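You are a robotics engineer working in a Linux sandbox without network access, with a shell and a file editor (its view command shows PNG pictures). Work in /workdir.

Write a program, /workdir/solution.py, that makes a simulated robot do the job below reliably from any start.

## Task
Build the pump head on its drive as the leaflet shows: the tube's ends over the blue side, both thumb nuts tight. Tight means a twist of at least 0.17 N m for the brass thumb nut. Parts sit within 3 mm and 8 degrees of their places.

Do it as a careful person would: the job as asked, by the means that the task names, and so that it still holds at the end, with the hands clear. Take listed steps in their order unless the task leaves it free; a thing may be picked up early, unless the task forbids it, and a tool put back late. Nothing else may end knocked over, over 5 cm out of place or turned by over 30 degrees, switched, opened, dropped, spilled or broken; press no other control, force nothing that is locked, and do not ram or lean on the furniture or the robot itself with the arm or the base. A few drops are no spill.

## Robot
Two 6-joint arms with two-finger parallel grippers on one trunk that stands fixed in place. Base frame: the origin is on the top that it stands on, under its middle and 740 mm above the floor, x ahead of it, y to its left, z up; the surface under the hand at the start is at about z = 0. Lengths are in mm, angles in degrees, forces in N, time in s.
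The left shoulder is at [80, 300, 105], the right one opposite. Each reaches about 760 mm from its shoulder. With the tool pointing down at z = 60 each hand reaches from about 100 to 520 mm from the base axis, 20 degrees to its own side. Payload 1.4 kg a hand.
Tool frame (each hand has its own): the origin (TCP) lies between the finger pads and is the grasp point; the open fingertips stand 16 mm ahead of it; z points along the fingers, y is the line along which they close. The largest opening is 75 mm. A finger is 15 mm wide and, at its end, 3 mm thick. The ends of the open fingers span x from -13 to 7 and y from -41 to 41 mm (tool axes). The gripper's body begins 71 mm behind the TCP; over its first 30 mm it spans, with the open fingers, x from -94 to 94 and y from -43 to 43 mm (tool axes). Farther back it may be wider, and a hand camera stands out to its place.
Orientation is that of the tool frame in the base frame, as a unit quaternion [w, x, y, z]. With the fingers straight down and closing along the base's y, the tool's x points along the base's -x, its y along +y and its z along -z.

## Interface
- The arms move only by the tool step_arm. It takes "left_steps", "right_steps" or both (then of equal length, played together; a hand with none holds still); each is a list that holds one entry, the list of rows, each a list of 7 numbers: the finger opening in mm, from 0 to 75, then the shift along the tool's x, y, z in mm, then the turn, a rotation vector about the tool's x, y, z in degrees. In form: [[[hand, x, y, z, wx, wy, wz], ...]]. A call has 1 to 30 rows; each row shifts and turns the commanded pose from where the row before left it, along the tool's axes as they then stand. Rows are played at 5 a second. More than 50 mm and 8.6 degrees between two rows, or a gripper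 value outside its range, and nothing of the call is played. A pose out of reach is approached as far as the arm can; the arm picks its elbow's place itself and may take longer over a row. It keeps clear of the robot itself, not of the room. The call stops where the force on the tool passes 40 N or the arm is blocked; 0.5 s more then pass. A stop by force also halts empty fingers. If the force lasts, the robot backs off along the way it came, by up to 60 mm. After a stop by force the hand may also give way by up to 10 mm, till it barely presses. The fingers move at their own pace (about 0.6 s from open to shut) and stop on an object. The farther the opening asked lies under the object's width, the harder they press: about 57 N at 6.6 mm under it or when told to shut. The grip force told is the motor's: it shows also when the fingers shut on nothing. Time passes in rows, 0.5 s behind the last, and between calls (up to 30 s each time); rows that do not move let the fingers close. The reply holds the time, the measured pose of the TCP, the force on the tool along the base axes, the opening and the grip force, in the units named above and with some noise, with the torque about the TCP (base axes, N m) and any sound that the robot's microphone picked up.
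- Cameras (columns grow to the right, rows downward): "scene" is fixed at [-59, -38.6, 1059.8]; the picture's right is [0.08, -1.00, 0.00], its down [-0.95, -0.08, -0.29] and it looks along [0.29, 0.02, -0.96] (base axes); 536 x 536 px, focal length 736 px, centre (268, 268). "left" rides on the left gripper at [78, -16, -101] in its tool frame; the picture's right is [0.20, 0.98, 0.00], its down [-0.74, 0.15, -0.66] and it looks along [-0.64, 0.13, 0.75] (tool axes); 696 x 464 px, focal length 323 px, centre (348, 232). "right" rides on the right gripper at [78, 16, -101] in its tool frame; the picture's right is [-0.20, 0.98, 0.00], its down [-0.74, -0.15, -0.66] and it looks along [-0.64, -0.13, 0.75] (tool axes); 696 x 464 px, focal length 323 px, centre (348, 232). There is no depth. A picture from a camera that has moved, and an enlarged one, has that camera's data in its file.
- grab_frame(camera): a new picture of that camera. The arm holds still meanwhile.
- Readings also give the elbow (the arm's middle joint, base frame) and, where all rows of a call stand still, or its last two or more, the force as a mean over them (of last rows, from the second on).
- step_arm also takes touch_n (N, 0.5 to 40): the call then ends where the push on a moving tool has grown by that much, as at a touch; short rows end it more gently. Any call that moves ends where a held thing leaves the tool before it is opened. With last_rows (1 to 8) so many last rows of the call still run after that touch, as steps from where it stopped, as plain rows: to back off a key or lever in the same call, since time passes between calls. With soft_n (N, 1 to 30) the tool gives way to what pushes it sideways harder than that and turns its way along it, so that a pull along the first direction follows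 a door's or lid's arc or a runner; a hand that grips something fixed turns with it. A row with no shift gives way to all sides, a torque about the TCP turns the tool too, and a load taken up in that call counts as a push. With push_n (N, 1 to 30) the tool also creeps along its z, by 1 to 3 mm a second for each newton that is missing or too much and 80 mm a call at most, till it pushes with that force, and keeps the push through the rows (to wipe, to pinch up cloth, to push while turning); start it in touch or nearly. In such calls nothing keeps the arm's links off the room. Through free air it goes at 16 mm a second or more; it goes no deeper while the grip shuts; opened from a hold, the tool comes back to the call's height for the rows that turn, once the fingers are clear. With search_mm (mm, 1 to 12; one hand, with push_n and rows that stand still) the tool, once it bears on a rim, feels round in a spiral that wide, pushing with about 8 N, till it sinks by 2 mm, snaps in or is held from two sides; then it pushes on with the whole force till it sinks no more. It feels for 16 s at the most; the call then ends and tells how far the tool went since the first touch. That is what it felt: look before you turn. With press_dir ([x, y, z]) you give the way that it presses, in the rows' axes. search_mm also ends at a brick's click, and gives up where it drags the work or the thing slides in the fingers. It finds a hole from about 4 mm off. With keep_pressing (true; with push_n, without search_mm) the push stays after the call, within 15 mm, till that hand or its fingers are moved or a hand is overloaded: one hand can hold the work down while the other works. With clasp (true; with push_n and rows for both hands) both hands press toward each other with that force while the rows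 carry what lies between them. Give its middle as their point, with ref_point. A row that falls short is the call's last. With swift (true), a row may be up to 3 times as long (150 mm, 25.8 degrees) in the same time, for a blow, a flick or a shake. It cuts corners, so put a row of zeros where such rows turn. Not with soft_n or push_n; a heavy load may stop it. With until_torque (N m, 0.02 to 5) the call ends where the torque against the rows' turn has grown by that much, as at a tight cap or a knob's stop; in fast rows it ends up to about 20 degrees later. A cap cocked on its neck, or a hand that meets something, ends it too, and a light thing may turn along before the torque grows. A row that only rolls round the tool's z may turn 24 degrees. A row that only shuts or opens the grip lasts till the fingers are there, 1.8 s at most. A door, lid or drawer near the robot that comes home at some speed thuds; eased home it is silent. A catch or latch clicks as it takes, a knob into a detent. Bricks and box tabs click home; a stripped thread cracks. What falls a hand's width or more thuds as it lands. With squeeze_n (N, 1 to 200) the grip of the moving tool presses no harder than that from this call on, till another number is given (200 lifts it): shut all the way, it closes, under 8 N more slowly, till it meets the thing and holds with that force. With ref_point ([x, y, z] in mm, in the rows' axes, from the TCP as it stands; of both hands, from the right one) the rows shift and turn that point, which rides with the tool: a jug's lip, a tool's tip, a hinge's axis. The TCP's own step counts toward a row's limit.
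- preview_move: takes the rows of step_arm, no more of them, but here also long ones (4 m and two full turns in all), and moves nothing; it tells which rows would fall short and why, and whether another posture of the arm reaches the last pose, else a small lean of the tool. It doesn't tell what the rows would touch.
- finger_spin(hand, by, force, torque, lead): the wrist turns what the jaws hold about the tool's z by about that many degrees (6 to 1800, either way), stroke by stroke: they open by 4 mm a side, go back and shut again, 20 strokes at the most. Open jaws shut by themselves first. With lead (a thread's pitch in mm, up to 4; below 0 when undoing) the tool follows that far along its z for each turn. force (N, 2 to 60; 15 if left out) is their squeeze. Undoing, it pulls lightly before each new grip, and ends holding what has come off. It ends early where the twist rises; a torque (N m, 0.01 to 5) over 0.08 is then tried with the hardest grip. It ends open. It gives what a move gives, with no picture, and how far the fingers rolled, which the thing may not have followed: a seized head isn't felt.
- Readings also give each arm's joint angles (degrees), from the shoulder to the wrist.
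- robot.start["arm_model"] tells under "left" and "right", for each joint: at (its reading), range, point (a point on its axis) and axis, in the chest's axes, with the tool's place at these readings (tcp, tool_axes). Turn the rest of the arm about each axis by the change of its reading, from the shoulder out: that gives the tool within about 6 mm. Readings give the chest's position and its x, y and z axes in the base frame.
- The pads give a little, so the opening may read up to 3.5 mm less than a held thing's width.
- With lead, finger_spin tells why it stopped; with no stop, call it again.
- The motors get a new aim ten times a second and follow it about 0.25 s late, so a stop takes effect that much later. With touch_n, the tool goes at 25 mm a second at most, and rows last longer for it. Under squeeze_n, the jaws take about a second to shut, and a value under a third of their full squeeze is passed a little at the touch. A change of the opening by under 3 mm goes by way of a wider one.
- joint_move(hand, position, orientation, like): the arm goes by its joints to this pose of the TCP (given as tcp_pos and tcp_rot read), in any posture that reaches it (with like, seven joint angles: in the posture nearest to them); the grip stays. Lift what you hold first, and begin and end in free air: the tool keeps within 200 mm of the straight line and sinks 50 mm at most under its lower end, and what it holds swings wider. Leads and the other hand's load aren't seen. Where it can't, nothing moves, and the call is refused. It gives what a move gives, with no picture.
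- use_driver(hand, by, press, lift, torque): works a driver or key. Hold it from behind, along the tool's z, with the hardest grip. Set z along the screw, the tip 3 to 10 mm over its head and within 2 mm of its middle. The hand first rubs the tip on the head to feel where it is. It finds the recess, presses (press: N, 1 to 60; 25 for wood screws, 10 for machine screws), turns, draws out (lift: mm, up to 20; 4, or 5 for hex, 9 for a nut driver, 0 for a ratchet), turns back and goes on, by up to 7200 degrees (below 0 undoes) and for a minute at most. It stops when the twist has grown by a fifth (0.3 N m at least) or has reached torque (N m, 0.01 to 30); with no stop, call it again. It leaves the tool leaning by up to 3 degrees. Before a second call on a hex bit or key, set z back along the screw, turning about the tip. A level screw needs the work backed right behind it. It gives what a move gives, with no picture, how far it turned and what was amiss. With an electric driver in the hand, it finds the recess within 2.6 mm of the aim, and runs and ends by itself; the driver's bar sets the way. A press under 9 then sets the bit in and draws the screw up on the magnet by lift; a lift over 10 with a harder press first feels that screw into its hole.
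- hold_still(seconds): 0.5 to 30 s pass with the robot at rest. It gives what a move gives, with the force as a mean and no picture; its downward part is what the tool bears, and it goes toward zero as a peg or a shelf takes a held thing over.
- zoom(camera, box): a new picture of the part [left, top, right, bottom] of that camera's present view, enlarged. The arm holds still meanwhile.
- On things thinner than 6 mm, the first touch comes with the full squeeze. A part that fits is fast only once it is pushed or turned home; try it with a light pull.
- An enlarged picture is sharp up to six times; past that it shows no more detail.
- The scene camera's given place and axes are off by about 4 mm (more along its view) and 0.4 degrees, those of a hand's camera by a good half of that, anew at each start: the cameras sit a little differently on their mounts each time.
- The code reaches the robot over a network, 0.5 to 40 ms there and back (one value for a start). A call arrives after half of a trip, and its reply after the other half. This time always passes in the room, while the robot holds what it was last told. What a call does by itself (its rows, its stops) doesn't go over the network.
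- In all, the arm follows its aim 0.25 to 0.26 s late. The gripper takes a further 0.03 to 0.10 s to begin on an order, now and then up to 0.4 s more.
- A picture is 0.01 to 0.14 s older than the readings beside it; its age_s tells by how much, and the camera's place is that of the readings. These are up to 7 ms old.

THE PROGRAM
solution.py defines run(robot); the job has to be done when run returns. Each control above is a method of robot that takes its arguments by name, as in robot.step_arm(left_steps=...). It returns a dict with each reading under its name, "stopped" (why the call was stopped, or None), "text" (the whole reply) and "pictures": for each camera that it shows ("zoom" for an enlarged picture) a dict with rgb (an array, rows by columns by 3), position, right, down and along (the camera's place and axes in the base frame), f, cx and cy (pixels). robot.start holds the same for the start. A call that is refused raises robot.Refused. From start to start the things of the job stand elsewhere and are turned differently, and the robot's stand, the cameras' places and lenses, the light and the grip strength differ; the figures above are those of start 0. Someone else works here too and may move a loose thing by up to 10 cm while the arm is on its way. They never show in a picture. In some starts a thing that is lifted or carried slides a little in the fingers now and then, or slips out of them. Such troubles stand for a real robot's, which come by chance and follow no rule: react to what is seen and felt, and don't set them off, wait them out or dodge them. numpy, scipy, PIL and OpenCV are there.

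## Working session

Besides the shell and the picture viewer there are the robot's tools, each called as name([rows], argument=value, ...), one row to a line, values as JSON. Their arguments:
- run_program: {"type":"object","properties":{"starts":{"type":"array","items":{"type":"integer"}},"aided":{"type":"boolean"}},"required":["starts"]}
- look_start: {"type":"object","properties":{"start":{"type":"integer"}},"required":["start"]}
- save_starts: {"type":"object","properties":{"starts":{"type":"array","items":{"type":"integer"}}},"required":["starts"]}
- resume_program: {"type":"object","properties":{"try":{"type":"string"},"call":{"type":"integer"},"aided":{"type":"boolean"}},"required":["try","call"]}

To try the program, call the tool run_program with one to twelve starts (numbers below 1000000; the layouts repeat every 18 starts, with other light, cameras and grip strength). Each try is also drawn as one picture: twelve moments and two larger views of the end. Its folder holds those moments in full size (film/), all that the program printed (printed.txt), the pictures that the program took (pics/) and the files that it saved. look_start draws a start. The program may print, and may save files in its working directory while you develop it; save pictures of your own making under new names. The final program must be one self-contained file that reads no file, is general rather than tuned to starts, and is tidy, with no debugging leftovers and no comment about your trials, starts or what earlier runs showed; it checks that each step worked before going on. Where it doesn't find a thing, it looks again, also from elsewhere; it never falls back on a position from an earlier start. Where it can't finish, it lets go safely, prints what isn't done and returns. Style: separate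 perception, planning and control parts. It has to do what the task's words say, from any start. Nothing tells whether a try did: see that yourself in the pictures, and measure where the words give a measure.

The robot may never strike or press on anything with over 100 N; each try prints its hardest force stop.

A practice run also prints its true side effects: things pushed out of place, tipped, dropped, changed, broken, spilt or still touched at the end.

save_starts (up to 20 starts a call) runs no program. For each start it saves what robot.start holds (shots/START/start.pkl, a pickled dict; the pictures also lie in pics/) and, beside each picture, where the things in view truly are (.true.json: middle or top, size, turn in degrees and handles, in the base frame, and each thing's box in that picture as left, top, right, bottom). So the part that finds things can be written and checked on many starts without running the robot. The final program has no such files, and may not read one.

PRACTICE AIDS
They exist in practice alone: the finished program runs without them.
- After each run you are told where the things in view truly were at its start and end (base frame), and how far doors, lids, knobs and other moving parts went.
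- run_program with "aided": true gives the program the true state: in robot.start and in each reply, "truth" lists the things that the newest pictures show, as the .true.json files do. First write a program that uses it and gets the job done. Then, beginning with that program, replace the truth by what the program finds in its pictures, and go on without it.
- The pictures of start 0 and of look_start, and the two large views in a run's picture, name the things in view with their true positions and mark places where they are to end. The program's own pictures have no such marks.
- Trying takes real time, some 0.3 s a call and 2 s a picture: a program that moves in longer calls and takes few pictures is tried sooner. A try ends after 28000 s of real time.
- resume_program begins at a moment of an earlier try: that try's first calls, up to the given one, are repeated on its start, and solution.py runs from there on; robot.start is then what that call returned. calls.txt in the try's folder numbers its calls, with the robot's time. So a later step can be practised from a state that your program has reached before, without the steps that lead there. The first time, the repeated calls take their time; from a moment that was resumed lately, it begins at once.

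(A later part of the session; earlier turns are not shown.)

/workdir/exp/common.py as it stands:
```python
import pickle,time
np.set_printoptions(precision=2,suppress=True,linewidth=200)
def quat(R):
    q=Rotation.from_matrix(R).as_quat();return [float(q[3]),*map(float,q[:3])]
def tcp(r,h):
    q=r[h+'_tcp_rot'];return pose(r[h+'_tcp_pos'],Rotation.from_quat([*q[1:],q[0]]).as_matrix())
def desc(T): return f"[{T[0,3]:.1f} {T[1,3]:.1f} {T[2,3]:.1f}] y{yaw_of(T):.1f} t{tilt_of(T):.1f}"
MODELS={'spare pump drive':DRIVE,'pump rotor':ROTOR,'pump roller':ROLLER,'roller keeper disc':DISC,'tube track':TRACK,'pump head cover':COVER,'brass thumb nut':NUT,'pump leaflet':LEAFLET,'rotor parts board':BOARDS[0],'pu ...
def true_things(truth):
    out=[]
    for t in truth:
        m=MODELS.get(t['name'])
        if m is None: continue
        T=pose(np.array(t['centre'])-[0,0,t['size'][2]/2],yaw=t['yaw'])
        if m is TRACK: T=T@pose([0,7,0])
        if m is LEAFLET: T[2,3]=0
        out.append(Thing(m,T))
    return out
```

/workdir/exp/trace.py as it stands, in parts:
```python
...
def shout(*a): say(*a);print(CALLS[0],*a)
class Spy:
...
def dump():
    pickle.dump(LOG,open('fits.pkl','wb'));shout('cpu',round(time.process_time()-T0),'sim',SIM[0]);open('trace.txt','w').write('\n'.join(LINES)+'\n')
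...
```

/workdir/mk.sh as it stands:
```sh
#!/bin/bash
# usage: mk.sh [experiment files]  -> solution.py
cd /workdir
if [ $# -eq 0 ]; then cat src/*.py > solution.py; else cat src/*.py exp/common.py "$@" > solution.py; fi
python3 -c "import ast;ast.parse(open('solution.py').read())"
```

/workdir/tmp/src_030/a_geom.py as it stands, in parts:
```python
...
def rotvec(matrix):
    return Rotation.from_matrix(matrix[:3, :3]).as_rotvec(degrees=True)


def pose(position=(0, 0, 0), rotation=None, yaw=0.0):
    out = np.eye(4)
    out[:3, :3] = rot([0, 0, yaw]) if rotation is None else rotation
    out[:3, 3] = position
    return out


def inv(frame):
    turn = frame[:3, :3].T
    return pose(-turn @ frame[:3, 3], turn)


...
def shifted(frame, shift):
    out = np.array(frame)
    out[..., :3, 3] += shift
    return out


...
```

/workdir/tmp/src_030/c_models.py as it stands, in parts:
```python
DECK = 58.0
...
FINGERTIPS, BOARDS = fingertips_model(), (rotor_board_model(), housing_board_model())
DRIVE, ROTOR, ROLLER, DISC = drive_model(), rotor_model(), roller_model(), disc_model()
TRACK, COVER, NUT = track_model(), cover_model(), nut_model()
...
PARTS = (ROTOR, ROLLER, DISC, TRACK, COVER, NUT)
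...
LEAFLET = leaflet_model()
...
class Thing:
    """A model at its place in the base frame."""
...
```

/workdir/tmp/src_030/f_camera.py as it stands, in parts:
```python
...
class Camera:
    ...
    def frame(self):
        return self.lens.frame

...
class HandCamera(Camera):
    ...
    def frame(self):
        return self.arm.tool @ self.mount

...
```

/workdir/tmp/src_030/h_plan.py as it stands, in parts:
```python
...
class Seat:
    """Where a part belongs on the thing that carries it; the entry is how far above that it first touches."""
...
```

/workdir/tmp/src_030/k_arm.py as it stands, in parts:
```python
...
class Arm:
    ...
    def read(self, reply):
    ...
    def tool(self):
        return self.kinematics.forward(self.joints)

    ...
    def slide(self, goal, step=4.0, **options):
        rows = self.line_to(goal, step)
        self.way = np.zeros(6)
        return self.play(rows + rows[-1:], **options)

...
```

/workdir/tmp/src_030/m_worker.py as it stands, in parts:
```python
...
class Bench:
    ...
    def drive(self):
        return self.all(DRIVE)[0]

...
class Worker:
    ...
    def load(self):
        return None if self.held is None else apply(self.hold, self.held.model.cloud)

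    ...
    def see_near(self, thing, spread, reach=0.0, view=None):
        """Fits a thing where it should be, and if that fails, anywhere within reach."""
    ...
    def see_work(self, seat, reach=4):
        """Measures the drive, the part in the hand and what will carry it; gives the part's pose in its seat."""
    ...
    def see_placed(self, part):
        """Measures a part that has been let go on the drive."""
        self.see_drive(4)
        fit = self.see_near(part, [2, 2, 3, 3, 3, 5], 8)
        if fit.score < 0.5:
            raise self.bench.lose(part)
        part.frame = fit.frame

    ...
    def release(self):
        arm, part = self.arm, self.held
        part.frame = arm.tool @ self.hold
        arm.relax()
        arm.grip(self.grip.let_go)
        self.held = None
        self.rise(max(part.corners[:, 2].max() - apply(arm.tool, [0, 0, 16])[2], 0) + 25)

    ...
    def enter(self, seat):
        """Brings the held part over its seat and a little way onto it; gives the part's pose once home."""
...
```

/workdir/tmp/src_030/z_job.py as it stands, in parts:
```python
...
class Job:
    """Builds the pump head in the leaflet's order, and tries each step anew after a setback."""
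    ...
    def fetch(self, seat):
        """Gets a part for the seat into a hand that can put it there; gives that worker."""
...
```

```bash
cd /workdir; for r in runs/030_start* runs/021_start*; do echo -n "$r: "; grep -E "see_placed -> (track|rotor)" $r/trace.txt | head -4 | sed -E 's/.*see_placed -> //' | tr '\n' ' '; echo; done 2>&1 | cut -c1-230; cat tmp/fits.py | head -30
```

```text
runs/030_start55: 
runs/030_start56: rotor[0.5 -0.0 57.3] y0.1 t0.1 track[-0.2 0.0 64.4] y0.3 t2.3 track[-0.3 -0.2 65.0] y-0.1 t2.4 track[-0.3 -0.2 64.9] y-0.0 t2.6 
runs/030_start57: rotor[0.2 -0.7 57.6] y-120.1 t0.1 track[0.7 -0.1 58.2] y0.1 t0.1 
runs/030_start59: rotor[0.6 0.1 57.6] y-119.9 t0.1 
runs/030_start60: rotor[0.2 0.1 57.7] y0.1 t0.0 track[0.4 -0.3 58.1] y0.0 t0.4 
runs/030_start61: rotor[0.5 0.2 57.5] y-0.0 t0.1 track[-0.7 -0.4 57.9] y-0.3 t0.1 
runs/030_start62: rotor[0.1 -0.4 57.5] y120.0 t0.2 track[0.0 -0.4 58.1] y0.1 t0.3 
runs/030_start64: rotor[0.1 -0.3 57.6] y119.9 t0.1 track[-0.8 0.1 66.2] y-0.2 t2.3 track[-0.2 -0.5 58.1] y-0.2 t0.7 
runs/030_start66: rotor[-0.1 -0.2 57.6] y120.0 t0.3 track[-0.7 0.6 66.1] y0.1 t2.1 track[-0.0 1.1 66.3] y0.0 t2.2 track[-0.0 1.0 66.3] y-0.0 t2.3 
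runs/030_start69: rotor[-0.1 -0.2 57.6] y-119.8 t0.1 track[-0.8 0.6 66.7] y-0.5 t2.1 track[0.4 0.9 66.4] y0.1 t2.3 track[0.3 0.9 66.2] y-0.0 t2.3 
runs/030_start70: rotor[-0.4 0.1 57.8] y0.3 t0.2 track[-0.8 -0.1 58.3] y-0.1 t0.5 
runs/030_start71: rotor[0.3 0.0 57.7] y-0.4 t0.2 track[0.3 0.2 58.5] y-0.4 t0.8 
runs/021_start37: 
runs/021_start38: 
runs/021_start39: 
runs/021_start40: 
runs/021_start41: 
runs/021_start43: 
runs/021_start45: 
runs/021_start46: 
runs/021_start47: 
runs/021_start48: 
runs/021_start49: 
runs/021_start50: 
# usage: fits.py run:call,call,... [run:call...] [scale]
exec(open('/workdir/tmp/dev.py').read())
ALL={m.name:m for m in (*BOARDS,*PARTS,DRIVE,LEAFLET,FINGERTIPS)}
def path(run): return run if '/' in run else 'runs/'+run.replace('_','_start') if 'start' not in run else 'runs/'+run
def view_of(run,call,cam=None,balance=1):
    run=path(run)
    if '021_' in run: call-=sum(int(l.split()[0])<=call for l in open(run+'/trace.txt') if 'REFUSED' in l)
    cs=[int(l.split()[0]) for l in open(run+'/calls.txt') if l.split()[-1] in ('zoom','grab_frame')]
    fs=sorted((f for f in glob.glob(f'{run}/pics/*.png') if '/000_' not in f),key=lambda f:int(f.split('/')[-1].split('_')[0]))
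    if len(fs)<len(cs):
        import os
        if os.path.exists(run+'/offset'): cs=[c-int(open(run+'/offset').read()) for c in cs[-len(fs):]]
    f=fs[cs.index(call)][:-4]
    return View(load(f),balance,cam)
def entries(run): return pickle.load(open(path(run)+'/fits.pkl','rb'))
def scr(e): return [(Solid(p),f,g) for p,f,g in e['screens']]
def model_of(e): return DRIVE_WITH_TRACK if e.get('track') else ALL[e['model']]
def entry(run,call,model=None):
    e=[e for e in entries(run) if e['call']==call and model in (None,e['model'])][-1]
    return e,view_of(run,call,e['cam'],e['balance'])
def scan_view(run,call):
    d=pickle.load(open(f'{path(run)}/scan{call}.pkl','rb'))
    v=View(dict(rgb=cv2.imread(f'{path(run)}/scan{call}.jpg')[...,::-1],f=d['f'],cx=d['centre'][0],cy=d['centre'][1]),frame=d['frame'],doubt=d['doubt'])
    known=[Thing(ALL[n],f) for n,f,m in d['known']]
    for t,(n,f,m) in zip(known,d['known']): t.mounted=m
    return v,known,scr(d)
if __name__=='__main__' and len(sys.argv)>1 and ':' in sys.argv[1]:
    ims=[];scale=None
    for a in sys.argv[1:]:
        if ':' not in a: scale=float(a);continue
```

```bash
cd /workdir; cat exp/press2.py | head -50; cat src/f_camera.py; sed -n 135,169p src/c_models.py; for s in 56 57 60 61 62 64 66 69 70 71; do echo -n "$s: "; awk '/mount \(seat\[ 0.  0. 58.\]\)/{n++} n>=2' runs/030_start$s/trace.txt | grep -B1 -m1 "release" | head -1 | cut -c1-150; done
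```

```text
import json,glob,traceback
def run(robot):
    start=38 if robot.start['time']<320 else 46
    first=pickle.load(open(f'/workdir/shots/{start}/start.pkl','rb'))
    robot=Spy(robot);robot.start=first
    J=Job(robot);bench=J.bench;T={}
    for f in glob.glob(f'/workdir/shots/{start}/pics/*.true.json'):
        for t in json.load(open(f))['things']: T[t['name'],tuple(t['centre'])]=t
    bench.things=[t for t in true_things(T.values()) if t.model not in (ROLLER,ROTOR,DISC,TRACK)]
    drive=bench.drive
    for m,off in ((ROTOR,(0,0,DECK)),(DISC,(0,0,DECK+24)),(TRACK,(0,0,DECK))):
        t=Thing(m,drive.frame@pose(off));t.mounted=m is not TRACK;bench.things.append(t)
    r=robot.hold_still(seconds=0.5)
    for w in J.workers: w.arm.read(r);w.arm.aim=w.arm.joints;w.arm.opening=float(min(75,round(w.arm.width)));w.arm.jump(w.arm.joints)
    L=max(J.workers,key=lambda w:np.abs(w.arm.joints-w.PARKED).max())
    seat=Seat(TRACK,drive,(0,0,DECK),46)
    try:
        L.meet_drive();L.see_placed(t);shout(desc(inv(seat.frame())@t.frame))
        arm=L.arm;tool=L.planner(t).pressing_tool(seat);R=drive.frame[:3,:3]
        def look(tag):
            L.see_drive(4);f=L.see_near(t,[2,2,3,3,3,5],8);t.frame=f.frame;x=inv(seat.frame())@f.frame
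            g=inv(drive.frame)@L.see_near(Thing(DISC,drive.frame@pose([0,0,DECK+24])),[2,2,2,2,2,5],0).frame
            shout(tag,'tool',R.T@(arm.tool-tool)[:3,3],'Fz',arm.reply['left_wrist_force'][2],'track',x[:3,3],rotvec(x),'disc',g[:3,3],rotvec(g))
        L.hover(tool,(30,45),8,75.0);L.see_drive(10)
        arm.settle(shifted(tool,UP*16),1.0,2);look('before')
        for z in (7,2,-6,2,7,10,13,16,22):
            arm.slide(shifted(tool,UP*z),3.0);look(z)
    except Exception: shout(traceback.format_exc()[-900:])
    dump()


# ---------------------------------------------------------------- perception: cameras

class Camera:
    """Takes whole or enlarged pictures, with the table's grey balanced to the same grey in each."""

    DOUBT, TILES = 0.5, 3

    def __init__(self, robot, name):
        self.robot, self.name = robot, name
        self.lens = View(robot.start["pictures"][name], doubt=self.DOUBT)
        self.balance = 128.0 / table_colour(self.lens)

    @property
    def frame(self):
        return self.lens.frame

    def lens_at(self, frame):
        """A view that tells where points would show with the camera at that pose."""
        view = copy.copy(self.lens)
        view.frame = frame
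        return view

    def whole(self):
        return View(self.robot.grab_frame(camera=self.name)["pictures"][self.name], self.balance, self.frame, self.DOUBT)

    def enlarged(self, middle, width):
        size = self.lens.size
        half = np.clip(width, size[0] / 6, size[0]) * size / size[0] / 2
        middle = np.clip(middle, half, size - half)
        box = np.clip([*(middle - half), *(middle + half)], 0, [*size, *size]).tolist()
        return View(self.robot.zoom(camera=self.name, box=box)["pictures"]["zoom"], self.balance, self.frame, self.DOUBT)

    def mosaic(self):
        """The whole picture, put together from enlarged ones that are all made equally bright."""
        whole, times = self.whole(), self.TILES
        (w, h), centre = whole.size, whole.centre * times
        rgb = cv2.resize(whole.rgb, None, fx=times, fy=times)
        for corner in np.ndindex(times, times):
            tile = self.enlarged((np.array(corner) + 0.5) * whole.size / times, w / times + 2)
            scale, (x, y) = whole.f * times / tile.f, corner * whole.size
            warp = np.column_stack([np.eye(2) * scale, centre - 0.5 - (tile.centre - 0.5) * scale - [x, y]])
            sharp = cv2.warpAffine(tile.rgb, warp, (w, h), flags=cv2.INTER_CUBIC, borderMode=cv2.BORDER_REPLICATE)
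            rgb[y:y + h, x:x + w] = sharp * np.median((rgb[y:y + h, x:x + w].sum(-1) + 1) / (np.abs(sharp.sum(-1)) + 1))
        return View(dict(rgb=rgb, f=whole.f * times, cx=centre[0], cy=centre[1]), frame=self.frame, doubt=self.DOUBT)

    def close_up(self, points, border):
        """A picture enlarged to hold the points, with so many millimetres around them."""
        pixels = np.clip(self.lens_at(self.frame).project(points), 0, self.lens.size)
        extent = np.ptp(pixels, axis=0) + 2 * border * self.lens.f / np.linalg.norm(points.mean(0) - self.frame[:3, 3])
        return self.enlarged((pixels.min(0) + pixels.max(0)) / 2, (extent / self.lens.size).max() * self.lens.size[0])


class HandCamera(Camera):
    """A camera on a hand. Its mount is measured against the open fingertips."""

    DOUBT, TILES = 2.5, 2

    def __init__(self, robot, arm):
        super().__init__(robot, arm.hand)
        self.arm = arm
        self.mount = inv(arm.tool) @ self.lens.frame
        self.mount_score = 0.0

    @property
    def frame(self):
        return self.arm.tool @ self.mount

    def calibrate(self):
        tool = self.arm.tool
        view = self.close_up(apply(tool, block((-22, 7), (-44, 44), (-5, 16))), 12)
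        fit = match(view, FINGERTIPS, variants(tool, view, depths=range(-9, 10, 3)), 9, [4, 4, 4, 0.2, 0.2, 0.2])
        if fit.score > max(self.mount_score, 0.6):
            self.mount, self.mount_score = inv(fit.frame) @ view.frame, fit.score
        return self.mount_score > 0.85


def table_colour(view):
    """The commonest colour among the lighter parts of the table in a view."""
    pixels = view.project(table_grid((0, 480), (-450, 450), 6.0, 0.0))
    colours = view.sample(pixels[view.contains(pixels, 2)]) + 1
    shades = np.log(colours[colours.sum(1) > 0.55 * np.percentile(colours.sum(1), 80)])
    tints = shades - shades.mean(1, keepdims=True)
    weights = np.ones(len(tints))
    for width in (0.1, 0.05, 0.03, 0.03):
        weights = np.exp(-(((tints - np.average(tints, 0, weights)) / width) ** 2).sum(1) / 2) + 1e-12
    return np.exp(np.average(shades, 0, weights))
class Thing:
    """A model at its place in the base frame."""

    def __init__(self, model, frame):
        self.model, self.frame = model, frame
        self.mounted = False

    @property
    def corners(self):
        return apply(self.frame, self.model.corners)

    @property
    def middle(self):
        return apply(self.frame, UP * self.model.height / 2)

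    @property
    def lying(self):
        return tilt_of(self.frame) > 45

    @property
    def screen(self):
        return KNOB if self.model is COVER else self.model.solid, self.frame, 0.3

    def distance(self, point, reach=40.0):
        return self.model.solid.distance(apply(inv(self.frame), [point]), reach)[0]

    def repeats(self, other):
        """Whether the two are of one kind and take up the same room."""
        return self.model is other.model and np.linalg.norm(self.middle - other.middle) < 1.5 * self.model.radius

    def may_be(self, other, view):
        """Whether the two are alike and lie on nearly one line of sight."""
        alike = self.model is other.model or {self.model, other.model} == set(BOARDS)
        aside = np.linalg.norm(np.cross(other.middle - self.middle, unit(self.middle - view.eye)))
        return alike and aside < min(self.model.radius, 60) + 8 * view.doubt
56:  277   334s     l slide -> miss [-0.99  0.62  1.79] F [1.0, -0.9, 3.1] T [0.03, -0.05, 0.05]
57:  237   308s     r slide -> miss [-1.13  0.19 -4.82] F [4.2, 4.1, 2.2] T [0.07, 0.06, 0.05]
60:  252   330s     r slide -> miss [-1.22 -0.52  2.45] F [1.7, 2.3, 6.2] T [-0.11, 0.04, 0.02]
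61:  226   294s     l slide -> miss [ 0.44  0.21 -4.11] F [1.6, 0.4, -1.5] T [0.05, 0.01, -0.03]
62:  269   353s     r slide -> miss [0.92 2.42 4.47] F [1.7, 1.1, 4.2] T [-0.09, 0.04, -0.04]
64:  256   313s     l slide -> miss [-1.46 -0.58  1.82] F [0.3, -0.9, 5.1] T [-0.04, 0.02, -0.02]
66:  261   342s     r slide -> miss [ 2.26 -0.35  3.31] F [0.2, 0.7, 2.3] T [-0.03, 0.12, -0.05]
69:  310   396s     r slide -> miss [0.89 1.56 4.33] F [-0.2, 1.1, 6.1] T [-0.05, 0.14, 0.01]
70:  290   373s     r slide -> miss [ 0.39  1.23 -4.22] F [1.9, 1.7, 1.7] T [0.01, -0.08, 0.0]
71:  247   309s     r slide -> miss [-0.29  0.12 -2.58] F [1.4, 0.2, -0.4] T [0.0, 0.0, 0.03]
```

```bash
cd /workdir; cat > exp/state.py <<'E'
import glob,traceback
def restore(robot,runs,index):
    """Job as it was at the start of a step of whichever of the runs this resume belongs to."""
    now=robot.start
    ALL={m.name:m for m in (*BOARDS,*PARTS,DRIVE,LEAFLET)}
    def timeof(run,call): return [float(l.split()[1]) for l in open(run+'/calls.txt') if l.split()[0]==str(call)][0]
    cands=[]
    for run in runs:
        d=pickle.load(open(f'/workdir/runs/{run}/states.pkl','rb'));cands.append((abs(timeof(f'/workdir/runs/{run}',d['states'][index]['call'])-now['time']),run,d))
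    _,run,d=min(cands,key=first);st=d['states'][index];print('restoring',run,st['call'])
    spy=Spy(robot);spy.start=d['start'];CALLS[0]=st['call']
    J=Job(spy)
    for n,f,m in st['things']:
        t=Thing(ALL[n],f);t.mounted=m;J.bench.things.append(t)
    J.bench.span=st['span']
    r=spy.hold_still(seconds=0.5)
    for w,s in zip(J.workers,st['workers']):
        w.arm.read(r);w.arm.aim=s['aim'];w.arm.opening=s['opening'];w.camera.mount=s['mount'];w.camera.mount_score=s['score']
        n=len(w.arm.kinematics.bias);pad=lambda b:None if b is None else np.r_[b,np.zeros(n)][:n]
        w.drive_bias=pad(s['drive_bias']);w.arm.kinematics.bias=pad(s['bias'])
    return J
E
cat > exp/wig.py <<'E'
def run(robot):
    J=restore(robot,['030_start66','030_start69','030_start64'],5)
    try:
        seat=Seat(TRACK,J.bench.drive,(0,0,DECK),46)
        W=J.fetch(seat);arm=W.arm;part=W.held
        home=W.enter(seat);R=home[:3,:3];h=arm.hand
        def at(x,y,z): return shifted(home,R@[x,y,z])@inv(W.hold)
        def look(tag):
            x=W.see_work(seat)
            g=inv(J.bench.drive.frame)@W.see_near(Thing(DISC,J.bench.drive.frame@pose([0,0,DECK+24])),[2,2,2,2,2,5],0).frame
            shout(tag,'F',R.T@arm.reply[h+'_wrist_force'],'track',x[:3,3],rotvec(x),'disc',g[:3,3],rotvec(g))
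            return x[2,3]
        shout('grasp',desc(inv(W.hold)))
        arm.slide(at(0,0,12),3.0);look('12')
        arm.slide(at(0,0,5),3.0);look('5')
        arm.slide(at(0,0,-2),3.0);z=look('-2')
        for x,y in ((0,4),(0,8),(6,4),(-6,4),(0,-6),(0,0)):
            if z<4: break
            arm.slide(at(x,y,-2),2.0);z=look((x,y))
        if z>4: arm.slide(at(0,0,-14),3.0);z=look('-14')
        W.release();part.frame=home;W.see_placed(part);shout('end',desc(inv(home)@part.frame))
    except Exception: shout(traceback.format_exc()[-900:])
    dump()
E
./mk.sh exp/trace.py exp/state.py exp/wig.py; head -3 runs/030_start66/calls.txt; python3 -c "
import pickle
for s in (64,66,69): print(s,[x['call'] for x in pickle.load(open(f'runs/030_start{s}/states.pkl','rb'))['states']])"
```

```text
1 1.4 s joint_move
2 2.8 s joint_move
3 3.2 s grab_frame
64 [40, 82, 130, 165, 203, 238, 376, 427, 582, 769]
66 [19, 67, 128, 169, 206, 240, 332, 369, 511]
69 [41, 81, 127, 163, 232, 264, 341, 373, 517, 669]
```

resume_program(try="030_start66", call=240)

```text
start 66: the program ran to its end; ended at 422 s after 104 calls; force stops 0; side effects: none; picture: runs/031_start66/film.png
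truly, at the start (base frame, mm): spare pump drive middle [391.0, 39.0, 53.0], turned 23.0 degrees; pump rotor middle [314.0, 424.0, 20.0], turned 96.0 degrees; pump roller middle [406.0, 184.0, 8.0], turned 101.0 degrees; pump roller middle [135.0, 207.0, 8.0], turned -8.0 degrees; pump roller middle [180.0, 147.0, 8.0], turned -111.0 degrees; roller keeper disc middle [367.0, 269.0, 18.0], turned -110.0 degrees; tube track middle [194.0, -212.0, 22.0], turned 177.0 degrees; pump head cover middle [182.0, 45.0, 12.0], turned 104.0 degrees; brass thumb nut middle [264.0, 158.0, 8.0], turned -67.0 degrees; brass thumb nut middle [204.0, -352.0, 8.0], turned 54.0 degrees; rotor parts board middle [335.0, 317.0, 8.0], turned -90.0 degrees; pump housing board middle [319.0, -191.0, 8.0], turned -94.0 degrees; white spill cloth middle [339.0, 558.0, 18.0], its own corners [[412.0, 577.0, 3.0], [294.0, 517.0, 3.0], [215.0, 623.0, 3.0], [455.0, 621.0, 3.0]], 45% lying open; yellow spill cloth middle [526.0, 534.0, 21.0], its own corners [[548.0, 569.0, 3.0], [513.0, 638.0, 14.0], [442.0, 504.0, 3.0], [577.0, 412.0, 3.0]], 36% lying open; pump leaflet middle [624.0, 97.0, 133.0], turned -91.0 degrees
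truly, at the end (base frame, mm): spare pump drive middle [391.0, 39.0, 53.0], turned 23.0 degrees; pump rotor middle [391.0, 38.0, 74.0], turned 23.0 degrees; pump roller middle [384.0, 55.0, 74.0], turned 82.0 degrees; pump roller middle [380.0, 24.0, 74.0], turned -127.0 degrees; roller keeper disc middle [391.0, 39.0, 86.0], turned -97.0 degrees; tube track middle [393.0, 33.0, 75.0], turned 24.0 degrees; pump head cover middle [182.0, 45.0, 12.0], turned 104.0 degrees; brass thumb nut middle [264.0, 158.0, 8.0], turned -67.0 degrees; brass thumb nut middle [204.0, -352.0, 8.0], turned 54.0 degrees; pump leaflet middle [624.0, 97.0, 133.0], turned -91.0 degrees; rotor parts board middle [333.0, 317.0, 8.0], turned -89.0 degrees; pump housing board middle [319.0, -191.0, 8.0], turned -94.0 degrees
restoring 030_start66 240
299 grasp [17.2 34.2 41.8] y-24.7 t170.1
303 12 F [ 2.35 -3.15  3.51] track [-0.98  0.64  8.83] [1.88 1.57 0.03] disc [ 0.75 -0.49 81.84] [-0.   -0.13  0.28]
307 5 F [ 1.9  -1.65  5.  ] track [-0.76  0.05  9.17] [0.23 0.09 0.28] disc [ 0.55 -0.6  81.92] [ 0.6  -0.31  0.39]
311 -2 F [ 1.45 -1.44  6.5 ] track [-0.91 -0.08  8.89] [-0.24 -0.43  0.42] disc [ 0.25 -0.62 81.83] [ 0.75 -0.53  0.5 ]
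315 (0, 4) F [ 0.66 -1.    6.  ] track [-0.5   0.28  9.64] [-0.45 -0.1  -0.14] disc [ 0.79 -0.31 82.48] [ 1.28 -0.03  0.  ]
319 (0, 8) F [ 0.76 -1.79  7.71] track [-0.01 -0.07  9.97] [-1.81 -0.64 -0.1 ] disc [ 1.   -0.16 82.46] [ 1.22  0.17 -0.2 ]
323 (6, 4) F [-2.51  3.05  2.59] track [ 0.08 -0.06  9.87] [-0.99 -0.29 -0.08] disc [ 0.96 -0.31 82.45] [ 1.52  0.14 -0.24]
327 (-6, 4) F [ 2.18 -0.23  7.  ] track [-0.28 -0.55  9.71] [-1.41 -0.93  0.21] disc [ 0.44 -0.66 82.49] [ 1.55 -0.22  0.08]
331 (0, -6) F [-1.81  4.93  3.08] track [-0.44 -0.13  9.14] [ 0.42 -0.05  0.08] disc [ 0.57 -0.8  82.3 ] [ 1.46 -0.16  0.01]
335 (0, 0) F [ 0.9  -0.44  8.  ] track [-0.1   0.21  9.38] [-0.03  0.04 -0.21] disc [ 0.93 -0.36 82.63] [ 1.31  0.22 -0.36]
339 -14 F [ 1.16 -0.08 12.7 ] track [-0.02 -0.01  9.51] [-1.01 -0.7  -0.15] disc [ 0.74 -0.28 82.78] [ 1.02  0.2  -0.38]
344 end [0.4 0.4 0.3] y-0.4 t0.3
344 cpu 9 sim 421.6
```

resume_program(try="030_start69", call=264)

```text
start 69: the program ran to its end; ended at 413 s after 88 calls; force stops 0; side effects: none; picture: runs/032_start69/film.png
truly, at the start (base frame, mm): spare pump drive middle [202.0, -26.0, 53.0], turned 149.0 degrees; pump rotor middle [442.0, 77.0, 16.0], turned 171.0 degrees; pump roller middle [373.0, 303.0, 14.0], turned -121.0 degrees; pump roller middle [376.0, 359.0, 8.0], turned 101.0 degrees; roller keeper disc middle [367.0, 169.0, 18.0], turned -110.0 degrees; tube track middle [267.0, -294.0, 23.0], turned -88.0 degrees; pump head cover middle [390.0, -381.0, 20.0], turned -95.0 degrees; brass thumb nut middle [367.0, 21.0, 8.0], turned -155.0 degrees; brass thumb nut middle [394.0, -62.0, 8.0], turned 8.0 degrees; pump housing board middle [328.0, -291.0, 8.0], turned -88.0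 degrees; rotor parts board middle [335.0, 217.0, 8.0], turned -90.0 degrees; white spill cloth middle [339.0, 458.0, 18.0], its own corners [[412.0, 477.0, 3.0], [294.0, 417.0, 3.0], [215.0, 523.0, 3.0], [455.0, 521.0, 3.0]], 45% lying open; yellow spill cloth middle [526.0, 434.0, 21.0], its own corners [[548.0, 469.0, 3.0], [513.0, 538.0, 14.0], [442.0, 404.0, 3.0], [577.0, 312.0, 3.0]], 36% lying open; pump leaflet middle [609.0, -19.0, 133.0], turned -86.0 degrees
truly, at the end (base frame, mm): spare pump drive middle [202.0, -26.0, 53.0], turned 149.0 degrees; pump rotor middle [202.0, -26.0, 74.0], turned 149.0 degrees; pump roller middle [220.0, -27.0, 74.0], turned -71.0 degrees; pump roller middle [193.0, -41.0, 74.0], turned -32.0 degrees; roller keeper disc middle [203.0, -26.0, 86.0], turned 149.0 degrees; tube track middle [206.0, -21.0, 75.0], turned 149.0 degrees; pump head cover middle [390.0, -381.0, 20.0], turned -95.0 degrees; brass thumb nut middle [367.0, 21.0, 8.0], turned -155.0 degrees; brass thumb nut middle [394.0, -62.0, 8.0], turned 8.0 degrees; white spill cloth middle [339.0, 458.0, 18.0], its own corners [[412.0, 477.0, 3.0], [294.0, 417.0, 3.0], [215.0, 523.0, 3.0], [455.0, 521.0, 3.0]], 45% lying open; rotor parts board middle [335.0, 220.0, 8.0], turned -90.0 degrees; pump housing board middle [328.0, -291.0, 8.0], turned -88.0 degrees; yellow spill cloth middle [526.0, 434.0, 21.0], its own corners [[548.0, 469.0, 3.0], [513.0, 538.0, 14.0], [442.0, 404.0, 3.0], [577.0, 312.0, 3.0]], 36% lying open; pump leaflet middle [609.0, -19.0, 133.0], turned -86.0 degrees
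restoring 030_start69 264
307 grasp [-19.2 33.0 41.3] y30.5 t179.4
311 12 F [-0.2  -1.41  0.8 ] track [ 0.32 -0.79 10.1 ] [0.36 0.24 0.34] disc [ 0.33 -0.26 81.77] [ 0.93 -0.22 -1.17]
315 5 F [0.09 0.05 4.4 ] track [ 0.39 -0.8   9.92] [0.3  0.24 0.3 ] disc [ 0.33 -0.26 81.89] [ 1.01 -0.16 -1.2 ]
319 -2 F [-0.62  0.44  9.5 ] track [ 0.15 -0.99 10.03] [-0.26  0.17  0.19] disc [ 0.23 -0.28 82.19] [ 1.52 -0.26 -1.15]
323 (0, 4) F [1.17 0.01 9.6 ] track [ 0.21 -1.23 10.26] [-0.7  -0.01  0.07] disc [ 0.26 -0.41 82.56] [ 2.21 -0.23 -1.04]
327 (0, 8) F [ 0.1  -0.17 10.4 ] track [ 0.2  -1.35 10.52] [-1.14 -0.01  0.07] disc [ 0.3  -0.42 82.82] [ 2.34 -0.24 -0.96]
331 (6, 4) F [-1.87 -0.78  7.9 ] track [ 0.13 -1.14 10.66] [-1.19  0.58 -0.03] disc [ 0.44 -0.25 82.82] [ 2.24 -0.2  -0.97]
335 (-6, 4) F [ 2.17  1.43 10.  ] track [ 0.34 -1.12 10.24] [-1.08 -0.47  0.08] disc [-0.37  0.03 83.54] [ 1.46 -0.19 -0.06]
339 (0, -6) F [0.25 6.35 8.4 ] track [ 0.04 -1.17  9.8 ] [ 0.14 -0.21  0.09] disc [ 0.27 -0.57 82.64] [ 2.54 -0.26 -0.64]
343 (0, 0) F [ 0.97  1.29 11.1 ] track [ 0.13 -1.22  9.86] [-0.1  -0.35  0.06] disc [ 0.33 -0.58 82.72] [ 2.35 -0.31 -0.57]
347 -14 F [ 0.28  2.63 16.8 ] track [ 0.11 -1.32 10.23] [-1.13 -0.58  0.06] disc [ 0.37 -0.42 83.05] [ 1.75 -0.3  -0.44]
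352 end [-0.5 0.0 0.3] y-0.4 t0.4
352 cpu 7 sim 412.6
```

```bash
cd /workdir; cat > exp/wig2.py <<'E'
def run(robot):
    J=restore(robot,['030_start66','030_start69','030_start64'],5)
    try:
        seat=Seat(TRACK,J.bench.drive,(0,0,DECK),46)
        W=J.fetch(seat);arm=W.arm;part=W.held
        home=W.enter(seat);R=home[:3,:3];h=arm.hand
        def at(x,y,z): return shifted(home,R@[x,y,z])@inv(W.hold)
        def st():
            x=inv(home)@arm.tool@W.hold
            return f"F {(R.T@arm.reply[h+'_wrist_force']).round(1)} at {x[:3,3].round(1)} r {rotvec(x).round(1)}"
        for x,y in ((0,0),(0,6),(0,12),(0,18),(0,0),(0,-6),(0,0),(6,10),(-6,10),(0,10),(6,0),(-6,0),(0,6),(0,14),(0,0)):
            arm.slide(at(x,y,24),4.0);a=st()
            arm.slide(at(x,y,2),3.0);shout((x,y),a,'|',st())
        x=W.see_work(seat);shout(desc(x))
        W.release();part.frame=home;W.see_placed(part);shout('end',desc(inv(home)@part.frame))
    except Exception: shout(traceback.format_exc()[-900:])
    dump()
E
./mk.sh exp/trace.py exp/state.py exp/wig2.py
```

```text
(no output)
```

resume_program(try="030_start66", call=240)

```text
start 66: the program ran to its end; ended at 467 s after 95 calls; force stops 0; side effects: none; picture: runs/033_start66/film.png
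truly, at the start (base frame, mm): spare pump drive middle [391.0, 39.0, 53.0], turned 23.0 degrees; pump rotor middle [314.0, 424.0, 20.0], turned 96.0 degrees; pump roller middle [406.0, 184.0, 8.0], turned 101.0 degrees; pump roller middle [135.0, 207.0, 8.0], turned -8.0 degrees; pump roller middle [180.0, 147.0, 8.0], turned -111.0 degrees; roller keeper disc middle [367.0, 269.0, 18.0], turned -110.0 degrees; tube track middle [194.0, -212.0, 22.0], turned 177.0 degrees; pump head cover middle [182.0, 45.0, 12.0], turned 104.0 degrees; brass thumb nut middle [264.0, 158.0, 8.0], turned -67.0 degrees; brass thumb nut middle [204.0, -352.0, 8.0], turned 54.0 degrees; rotor parts board middle [335.0, 317.0, 8.0], turned -90.0 degrees; pump housing board middle [319.0, -191.0, 8.0], turned -94.0 degrees; white spill cloth middle [339.0, 558.0, 18.0], its own corners [[412.0, 577.0, 3.0], [294.0, 517.0, 3.0], [215.0, 623.0, 3.0], [455.0, 621.0, 3.0]], 45% lying open; yellow spill cloth middle [526.0, 534.0, 21.0], its own corners [[548.0, 569.0, 3.0], [513.0, 638.0, 14.0], [442.0, 504.0, 3.0], [577.0, 412.0, 3.0]], 36% lying open; pump leaflet middle [624.0, 97.0, 133.0], turned -91.0 degrees
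truly, at the end (base frame, mm): spare pump drive middle [391.0, 39.0, 53.0], turned 23.0 degrees; pump rotor middle [391.0, 38.0, 74.0], turned 24.0 degrees; pump roller middle [384.0, 54.0, 74.0], turned 82.0 degrees; pump roller middle [380.0, 23.0, 74.0], turned -126.0 degrees; roller keeper disc middle [391.0, 37.0, 86.0], turned -96.0 degrees; tube track middle [393.0, 33.0, 75.0], turned 23.0 degrees; pump head cover middle [182.0, 45.0, 12.0], turned 104.0 degrees; brass thumb nut middle [264.0, 158.0, 8.0], turned -67.0 degrees; brass thumb nut middle [204.0, -352.0, 8.0], turned 54.0 degrees; pump leaflet middle [624.0, 97.0, 133.0], turned -91.0 degrees; rotor parts board middle [333.0, 317.0, 8.0], turned -89.0 degrees; pump housing board middle [319.0, -191.0, 8.0], turned -94.0 degrees
restoring 030_start66 240
300 (0, 0) F [ 0.  -1.  -0.6] at [ 0.5  0.  22.9] r [ 0.8 -0.4  0.4] | F [ 0.8 -3.2  6.5] at [0.9 0.2 7.9] r [ 0.4 -0.4  0.5]
302 (0, 6) F [-1.6  1.3 -2.4] at [ 1.2  0.8 14.8] r [ 0.1 -0.1  0.6] | F [ 2.1 -3.2  6.5] at [1.2 0.7 7.9] r [-0.7 -0.2  0.6]
304 (0, 12) F [-0.2 -0.7 -3.5] at [ 1.2  1.4 14.2] r [-0.8 -0.1  0.6] | F [ 2.2 -5.4  3.6] at [1.3 0.2 0.4] r [-1.2 -0.3  0.6]
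306 (0, 18) F [-0.1 -1.4 -2.7] at [ 1.   1.9 10.1] r [-1.2  0.1  0.6] | F [ 0.4 -5.9  2.8] at [2.  0.  3.4] r [-2.5 -0.3  0.6]
308 (0, 0) F [-2.1  2.5 -2.6] at [-0.8 -1.  19.5] r [-0.   0.6  0.2] | F [ 2.2 -1.8  2.7] at [-0.4 -0.5  0.9] r [0.1 0.6 0.2]
310 (0, -6) F [-2.   3.7 -2.4] at [-1.6 -0.7 18.7] r [0.9 0.9 0.2] | F [ 1.6 -0.4  2.9] at [-1.7 -0.8  2.9] r [1.1 0.8 0.3]
312 (0, 0) F [ 0.   1.1 -1.8] at [ 0.2  0.8 11.5] r [0.9 0.6 0.4] | F [ 0.7 -2.2  3. ] at [0.2 0.  0.2] r [0.5 0.4 0.5]
314 (6, 10) F [-2.  -1.4 -3.7] at [1.4 2.  8.7] r [-0.   1.2  0.4] | F [-0.3 -3.9  0.7] at [1.7 0.7 2.8] r [-1.1  0.8  0.4]
316 (-6, 10) F [ 1.  -1.4 -2.7] at [-1.4  0.6 10.5] r [-1.   0.7  0.3] | F [ 2.2 -4.6  2.9] at [ 0.3 -0.6  1.5] r [-1.9 -0.3  0.4]
318 (0, 10) F [-2.8  0.2 -2.6] at [ 1.8  1.1 21.6] r [-1.7 -0.3  0.5] | F [-0.1 -2.5  1.1] at [1.6 0.3 3. ] r [-1.7  0.1  0.5]
320 (6, 0) F [-2.6  2.6 -2.2] at [ 1.3  1.6 21.1] r [-0.1  1.   0.4] | F [ 0.2 -2.1  2.3] at [1.2 0.9 4.6] r [0.  1.3 0.3]
322 (-6, 0) F [ 0.9  0.5 -2.9] at [-1.7 -0.1  9.8] r [0.5 0.7 0.2] | F [ 2.4 -2.3  2.4] at [-1.5 -0.8  0.1] r [-0.2  0.1  0.4]
324 (0, 6) F [-1.3 -0.2 -3. ] at [ 1.3  1.4 15.6] r [-0.4 -0.   0.5] | F [ 0.5 -3.9  1.6] at [1.5 0.4 0.1] r [-0.7  0.   0.6]
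326 (0, 14) F [-0.7 -1.6 -2.9] at [1.2 2.3 9.8] r [-0.9  0.6  0.5] | F [ 0.5 -5.6  3. ] at [ 2.1 -0.   3.7] r [-2.5 -0.   0.5]
328 (0, 0) F [-1.5  2.3 -2.7] at [-0.3  0.4 20.6] r [-0.6  0.8  0.2] | F [ 0.1 -1.6  2. ] at [-0.1  0.3  3. ] r [-0.4  1.   0.2]
330 [-1.0 0.4 4.1] y-0.7 t2.1
335 end [-0.2 0.7 0.2] y-0.5 t0.3
335 cpu 7 sim 466.4
```

resume_program(try="030_start69", call=264)

```text
start 69: the program ran to its end; ended at 455 s after 77 calls; force stops 0; side effects: none; picture: runs/034_start69/film.png
truly, at the start (base frame, mm): spare pump drive middle [202.0, -26.0, 53.0], turned 149.0 degrees; pump rotor middle [442.0, 77.0, 16.0], turned 171.0 degrees; pump roller middle [373.0, 303.0, 14.0], turned -121.0 degrees; pump roller middle [376.0, 359.0, 8.0], turned 101.0 degrees; roller keeper disc middle [367.0, 169.0, 18.0], turned -110.0 degrees; tube track middle [267.0, -294.0, 23.0], turned -88.0 degrees; pump head cover middle [390.0, -381.0, 20.0], turned -95.0 degrees; brass thumb nut middle [367.0, 21.0, 8.0], turned -155.0 degrees; brass thumb nut middle [394.0, -62.0, 8.0], turned 8.0 degrees; pump housing board middle [328.0, -291.0, 8.0], turned -88.0 degrees; rotor parts board middle [335.0, 217.0, 8.0], turned -90.0 degrees; white spill cloth middle [339.0, 458.0, 18.0], its own corners [[412.0, 477.0, 3.0], [294.0, 417.0, 3.0], [215.0, 523.0, 3.0], [455.0, 521.0, 3.0]], 45% lying open; yellow spill cloth middle [526.0, 434.0, 21.0], its own corners [[548.0, 469.0, 3.0], [513.0, 538.0, 14.0], [442.0, 404.0, 3.0], [577.0, 312.0, 3.0]], 36% lying open; pump leaflet middle [609.0, -19.0, 133.0], turned -86.0 degrees
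truly, at the end (base frame, mm): spare pump drive middle [202.0, -26.0, 53.0], turned 149.0 degrees; pump rotor middle [203.0, -26.0, 74.0], turned 149.0 degrees; pump roller middle [221.0, -27.0, 74.0], turned -70.0 degrees; pump roller middle [194.0, -10.0, 74.0], turned 141.0 degrees; pump roller middle [194.0, -41.0, 74.0], turned -32.0 degrees; roller keeper disc middle [203.0, -25.0, 86.0], turned 149.0 degrees; tube track middle [206.0, -21.0, 75.0], turned 149.0 degrees; pump head cover middle [390.0, -381.0, 20.0], turned -95.0 degrees; brass thumb nut middle [367.0, 21.0, 8.0], turned -155.0 degrees; brass thumb nut middle [394.0, -62.0, 8.0], turned 8.0 degrees; white spill cloth middle [339.0, 458.0, 18.0], its own corners [[412.0, 477.0, 3.0], [294.0, 417.0, 3.0], [215.0, 523.0, 3.0], [455.0, 521.0, 3.0]], 45% lying open; rotor parts board middle [335.0, 220.0, 8.0], turned -90.0 degrees; pump housing board middle [328.0, -291.0, 8.0], turned -88.0 degrees; yellow spill cloth middle [526.0, 434.0, 21.0], its own corners [[548.0, 469.0, 3.0], [513.0, 538.0, 14.0], [442.0, 404.0, 3.0], [577.0, 312.0, 3.0]], 36% lying open; pump leaflet middle [609.0, -19.0, 133.0], turned -86.0 degrees
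restoring 030_start69 264
306 (0, 0) F [ 1.  -2.3 -0.3] at [ 0.5 -1.1 18.6] r [ 1.1  0.1 -0. ] | F [1.  0.4 8.7] at [ 0.4 -1.3 10. ] r [ 0.1 -0.1 -0.1]
308 (0, 6) F [-0.2 -1.4 -3.9] at [ 0.6 -0.2 15.3] r [ 0.3 -0.   0.1] | F [ 0.2 -1.6  1. ] at [ 1.4 -1.3  3. ] r [-0.3 -0.1  0. ]
310 (0, 12) F [ 0.2 -2.5 -2.8] at [ 1.7  0.  15.1] r [-0.3 -0.1  0.2] | F [ 1.3 -4.   9.9] at [ 1.8 -2.  16.1] r [-2.5 -0.4  0. ]
312 (0, 18) F [ 0.8 -4.4 -5.5] at [ 1.6 -0.3 17.1] r [-2.2 -0.3  0. ] | F [ 0.5 -4.1  8.9] at [ 1.9 -2.3 17. ] r [-3.6 -0.5  0. ]
314 (0, 0) F [ 0.4  1.7 -2.3] at [-1.1 -1.3 17.9] r [0.4 0.1 0.1] | F [ 0.2 -0.3  1.6] at [-0.4 -1.3  1.2] r [0.6 0.1 0.1]
316 (0, -6) F [-0.   1.6 -2.1] at [-1.6 -1.8 17.1] r [ 1.9  0.3 -0. ] | F [0.4 1.7 1.5] at [-1.1 -1.4  1.1] r [ 1.9  0.3 -0.1]
318 (0, 0) F [ 0.5  0.4 -1.8] at [-0.8 -0.9 14.2] r [ 1.7  0.2 -0. ] | F [0.4 0.  0.6] at [-0.7 -1.6  1.3] r [ 1.3  0.1 -0. ]
320 (6, 10) F [-1.2 -0.9 -2.6] at [ 2.  -0.4 14.6] r [0.2 0.7 0.2] | F [-0.1 -2.3  0.9] at [ 2.2 -1.4  2.5] r [-0.6  0.9  0.2]
322 (-6, 10) F [ 2.8 -1.1 -3. ] at [-0.8  0.3 15.7] r [ 0.3 -1.1  0.3] | F [ 3.1 -3.   3.1] at [-0.1 -0.8  5.1] r [-0.2 -1.4  0.2]
324 (0, 10) F [-0.3 -1.  -2.3] at [ 1.5  0.1 16.6] r [ 0.3 -0.9  0.3] | F [ 1.9 -2.9  1.7] at [ 0.6 -1.   3.1] r [-0.3 -0.7  0.1]
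326 (6, 0) F [-1.9  1.3 -3.2] at [ 1.6 -1.6 20. ] r [1.  0.3 0.1] | F [-0.4 -1.2  1. ] at [ 1.5 -1.6  4.1] r [1.  0.6 0.1]
328 (-6, 0) F [ 1.6  0.7 -3.7] at [-1.6 -0.6 16.2] r [ 1.7 -1.   0.3] | F [3.2 0.5 2.7] at [-0.8 -0.6  2.5] r [ 1.4 -1.3  0.3]
330 (0, 6) F [ 0.8 -1.3 -2. ] at [ 0.8 -0.2 15.4] r [ 1.1 -0.5  0.4] | F [-0.1 -1.1 -0.4] at [-0.2 -1.   4.4] r [ 0.4 -0.5  0.3]
332 (0, 14) F [ 0.5 -0.  -3.9] at [ 0.6 -0.1 17.7] r [-0.2 -0.6  0.4] | F [ 3.5 -3.   6.7] at [ 0.3 -1.4 13.6] r [-1.3 -0.6  0.2]
334 (0, 0) F [-0.1  1.8 -2.3] at [-1.1 -1.7 20.6] r [ 1.1 -0.5  0.4] | F [ 1.3  1.  -0.2] at [-0.7 -1.3  4.7] r [ 1.5 -0.4  0.4]
336 [-0.0 -0.4 3.8] y0.2 t1.0
341 end [-0.6 0.6 0.0] y0.0 t0.3
341 cpu 5 sim 455.1
```

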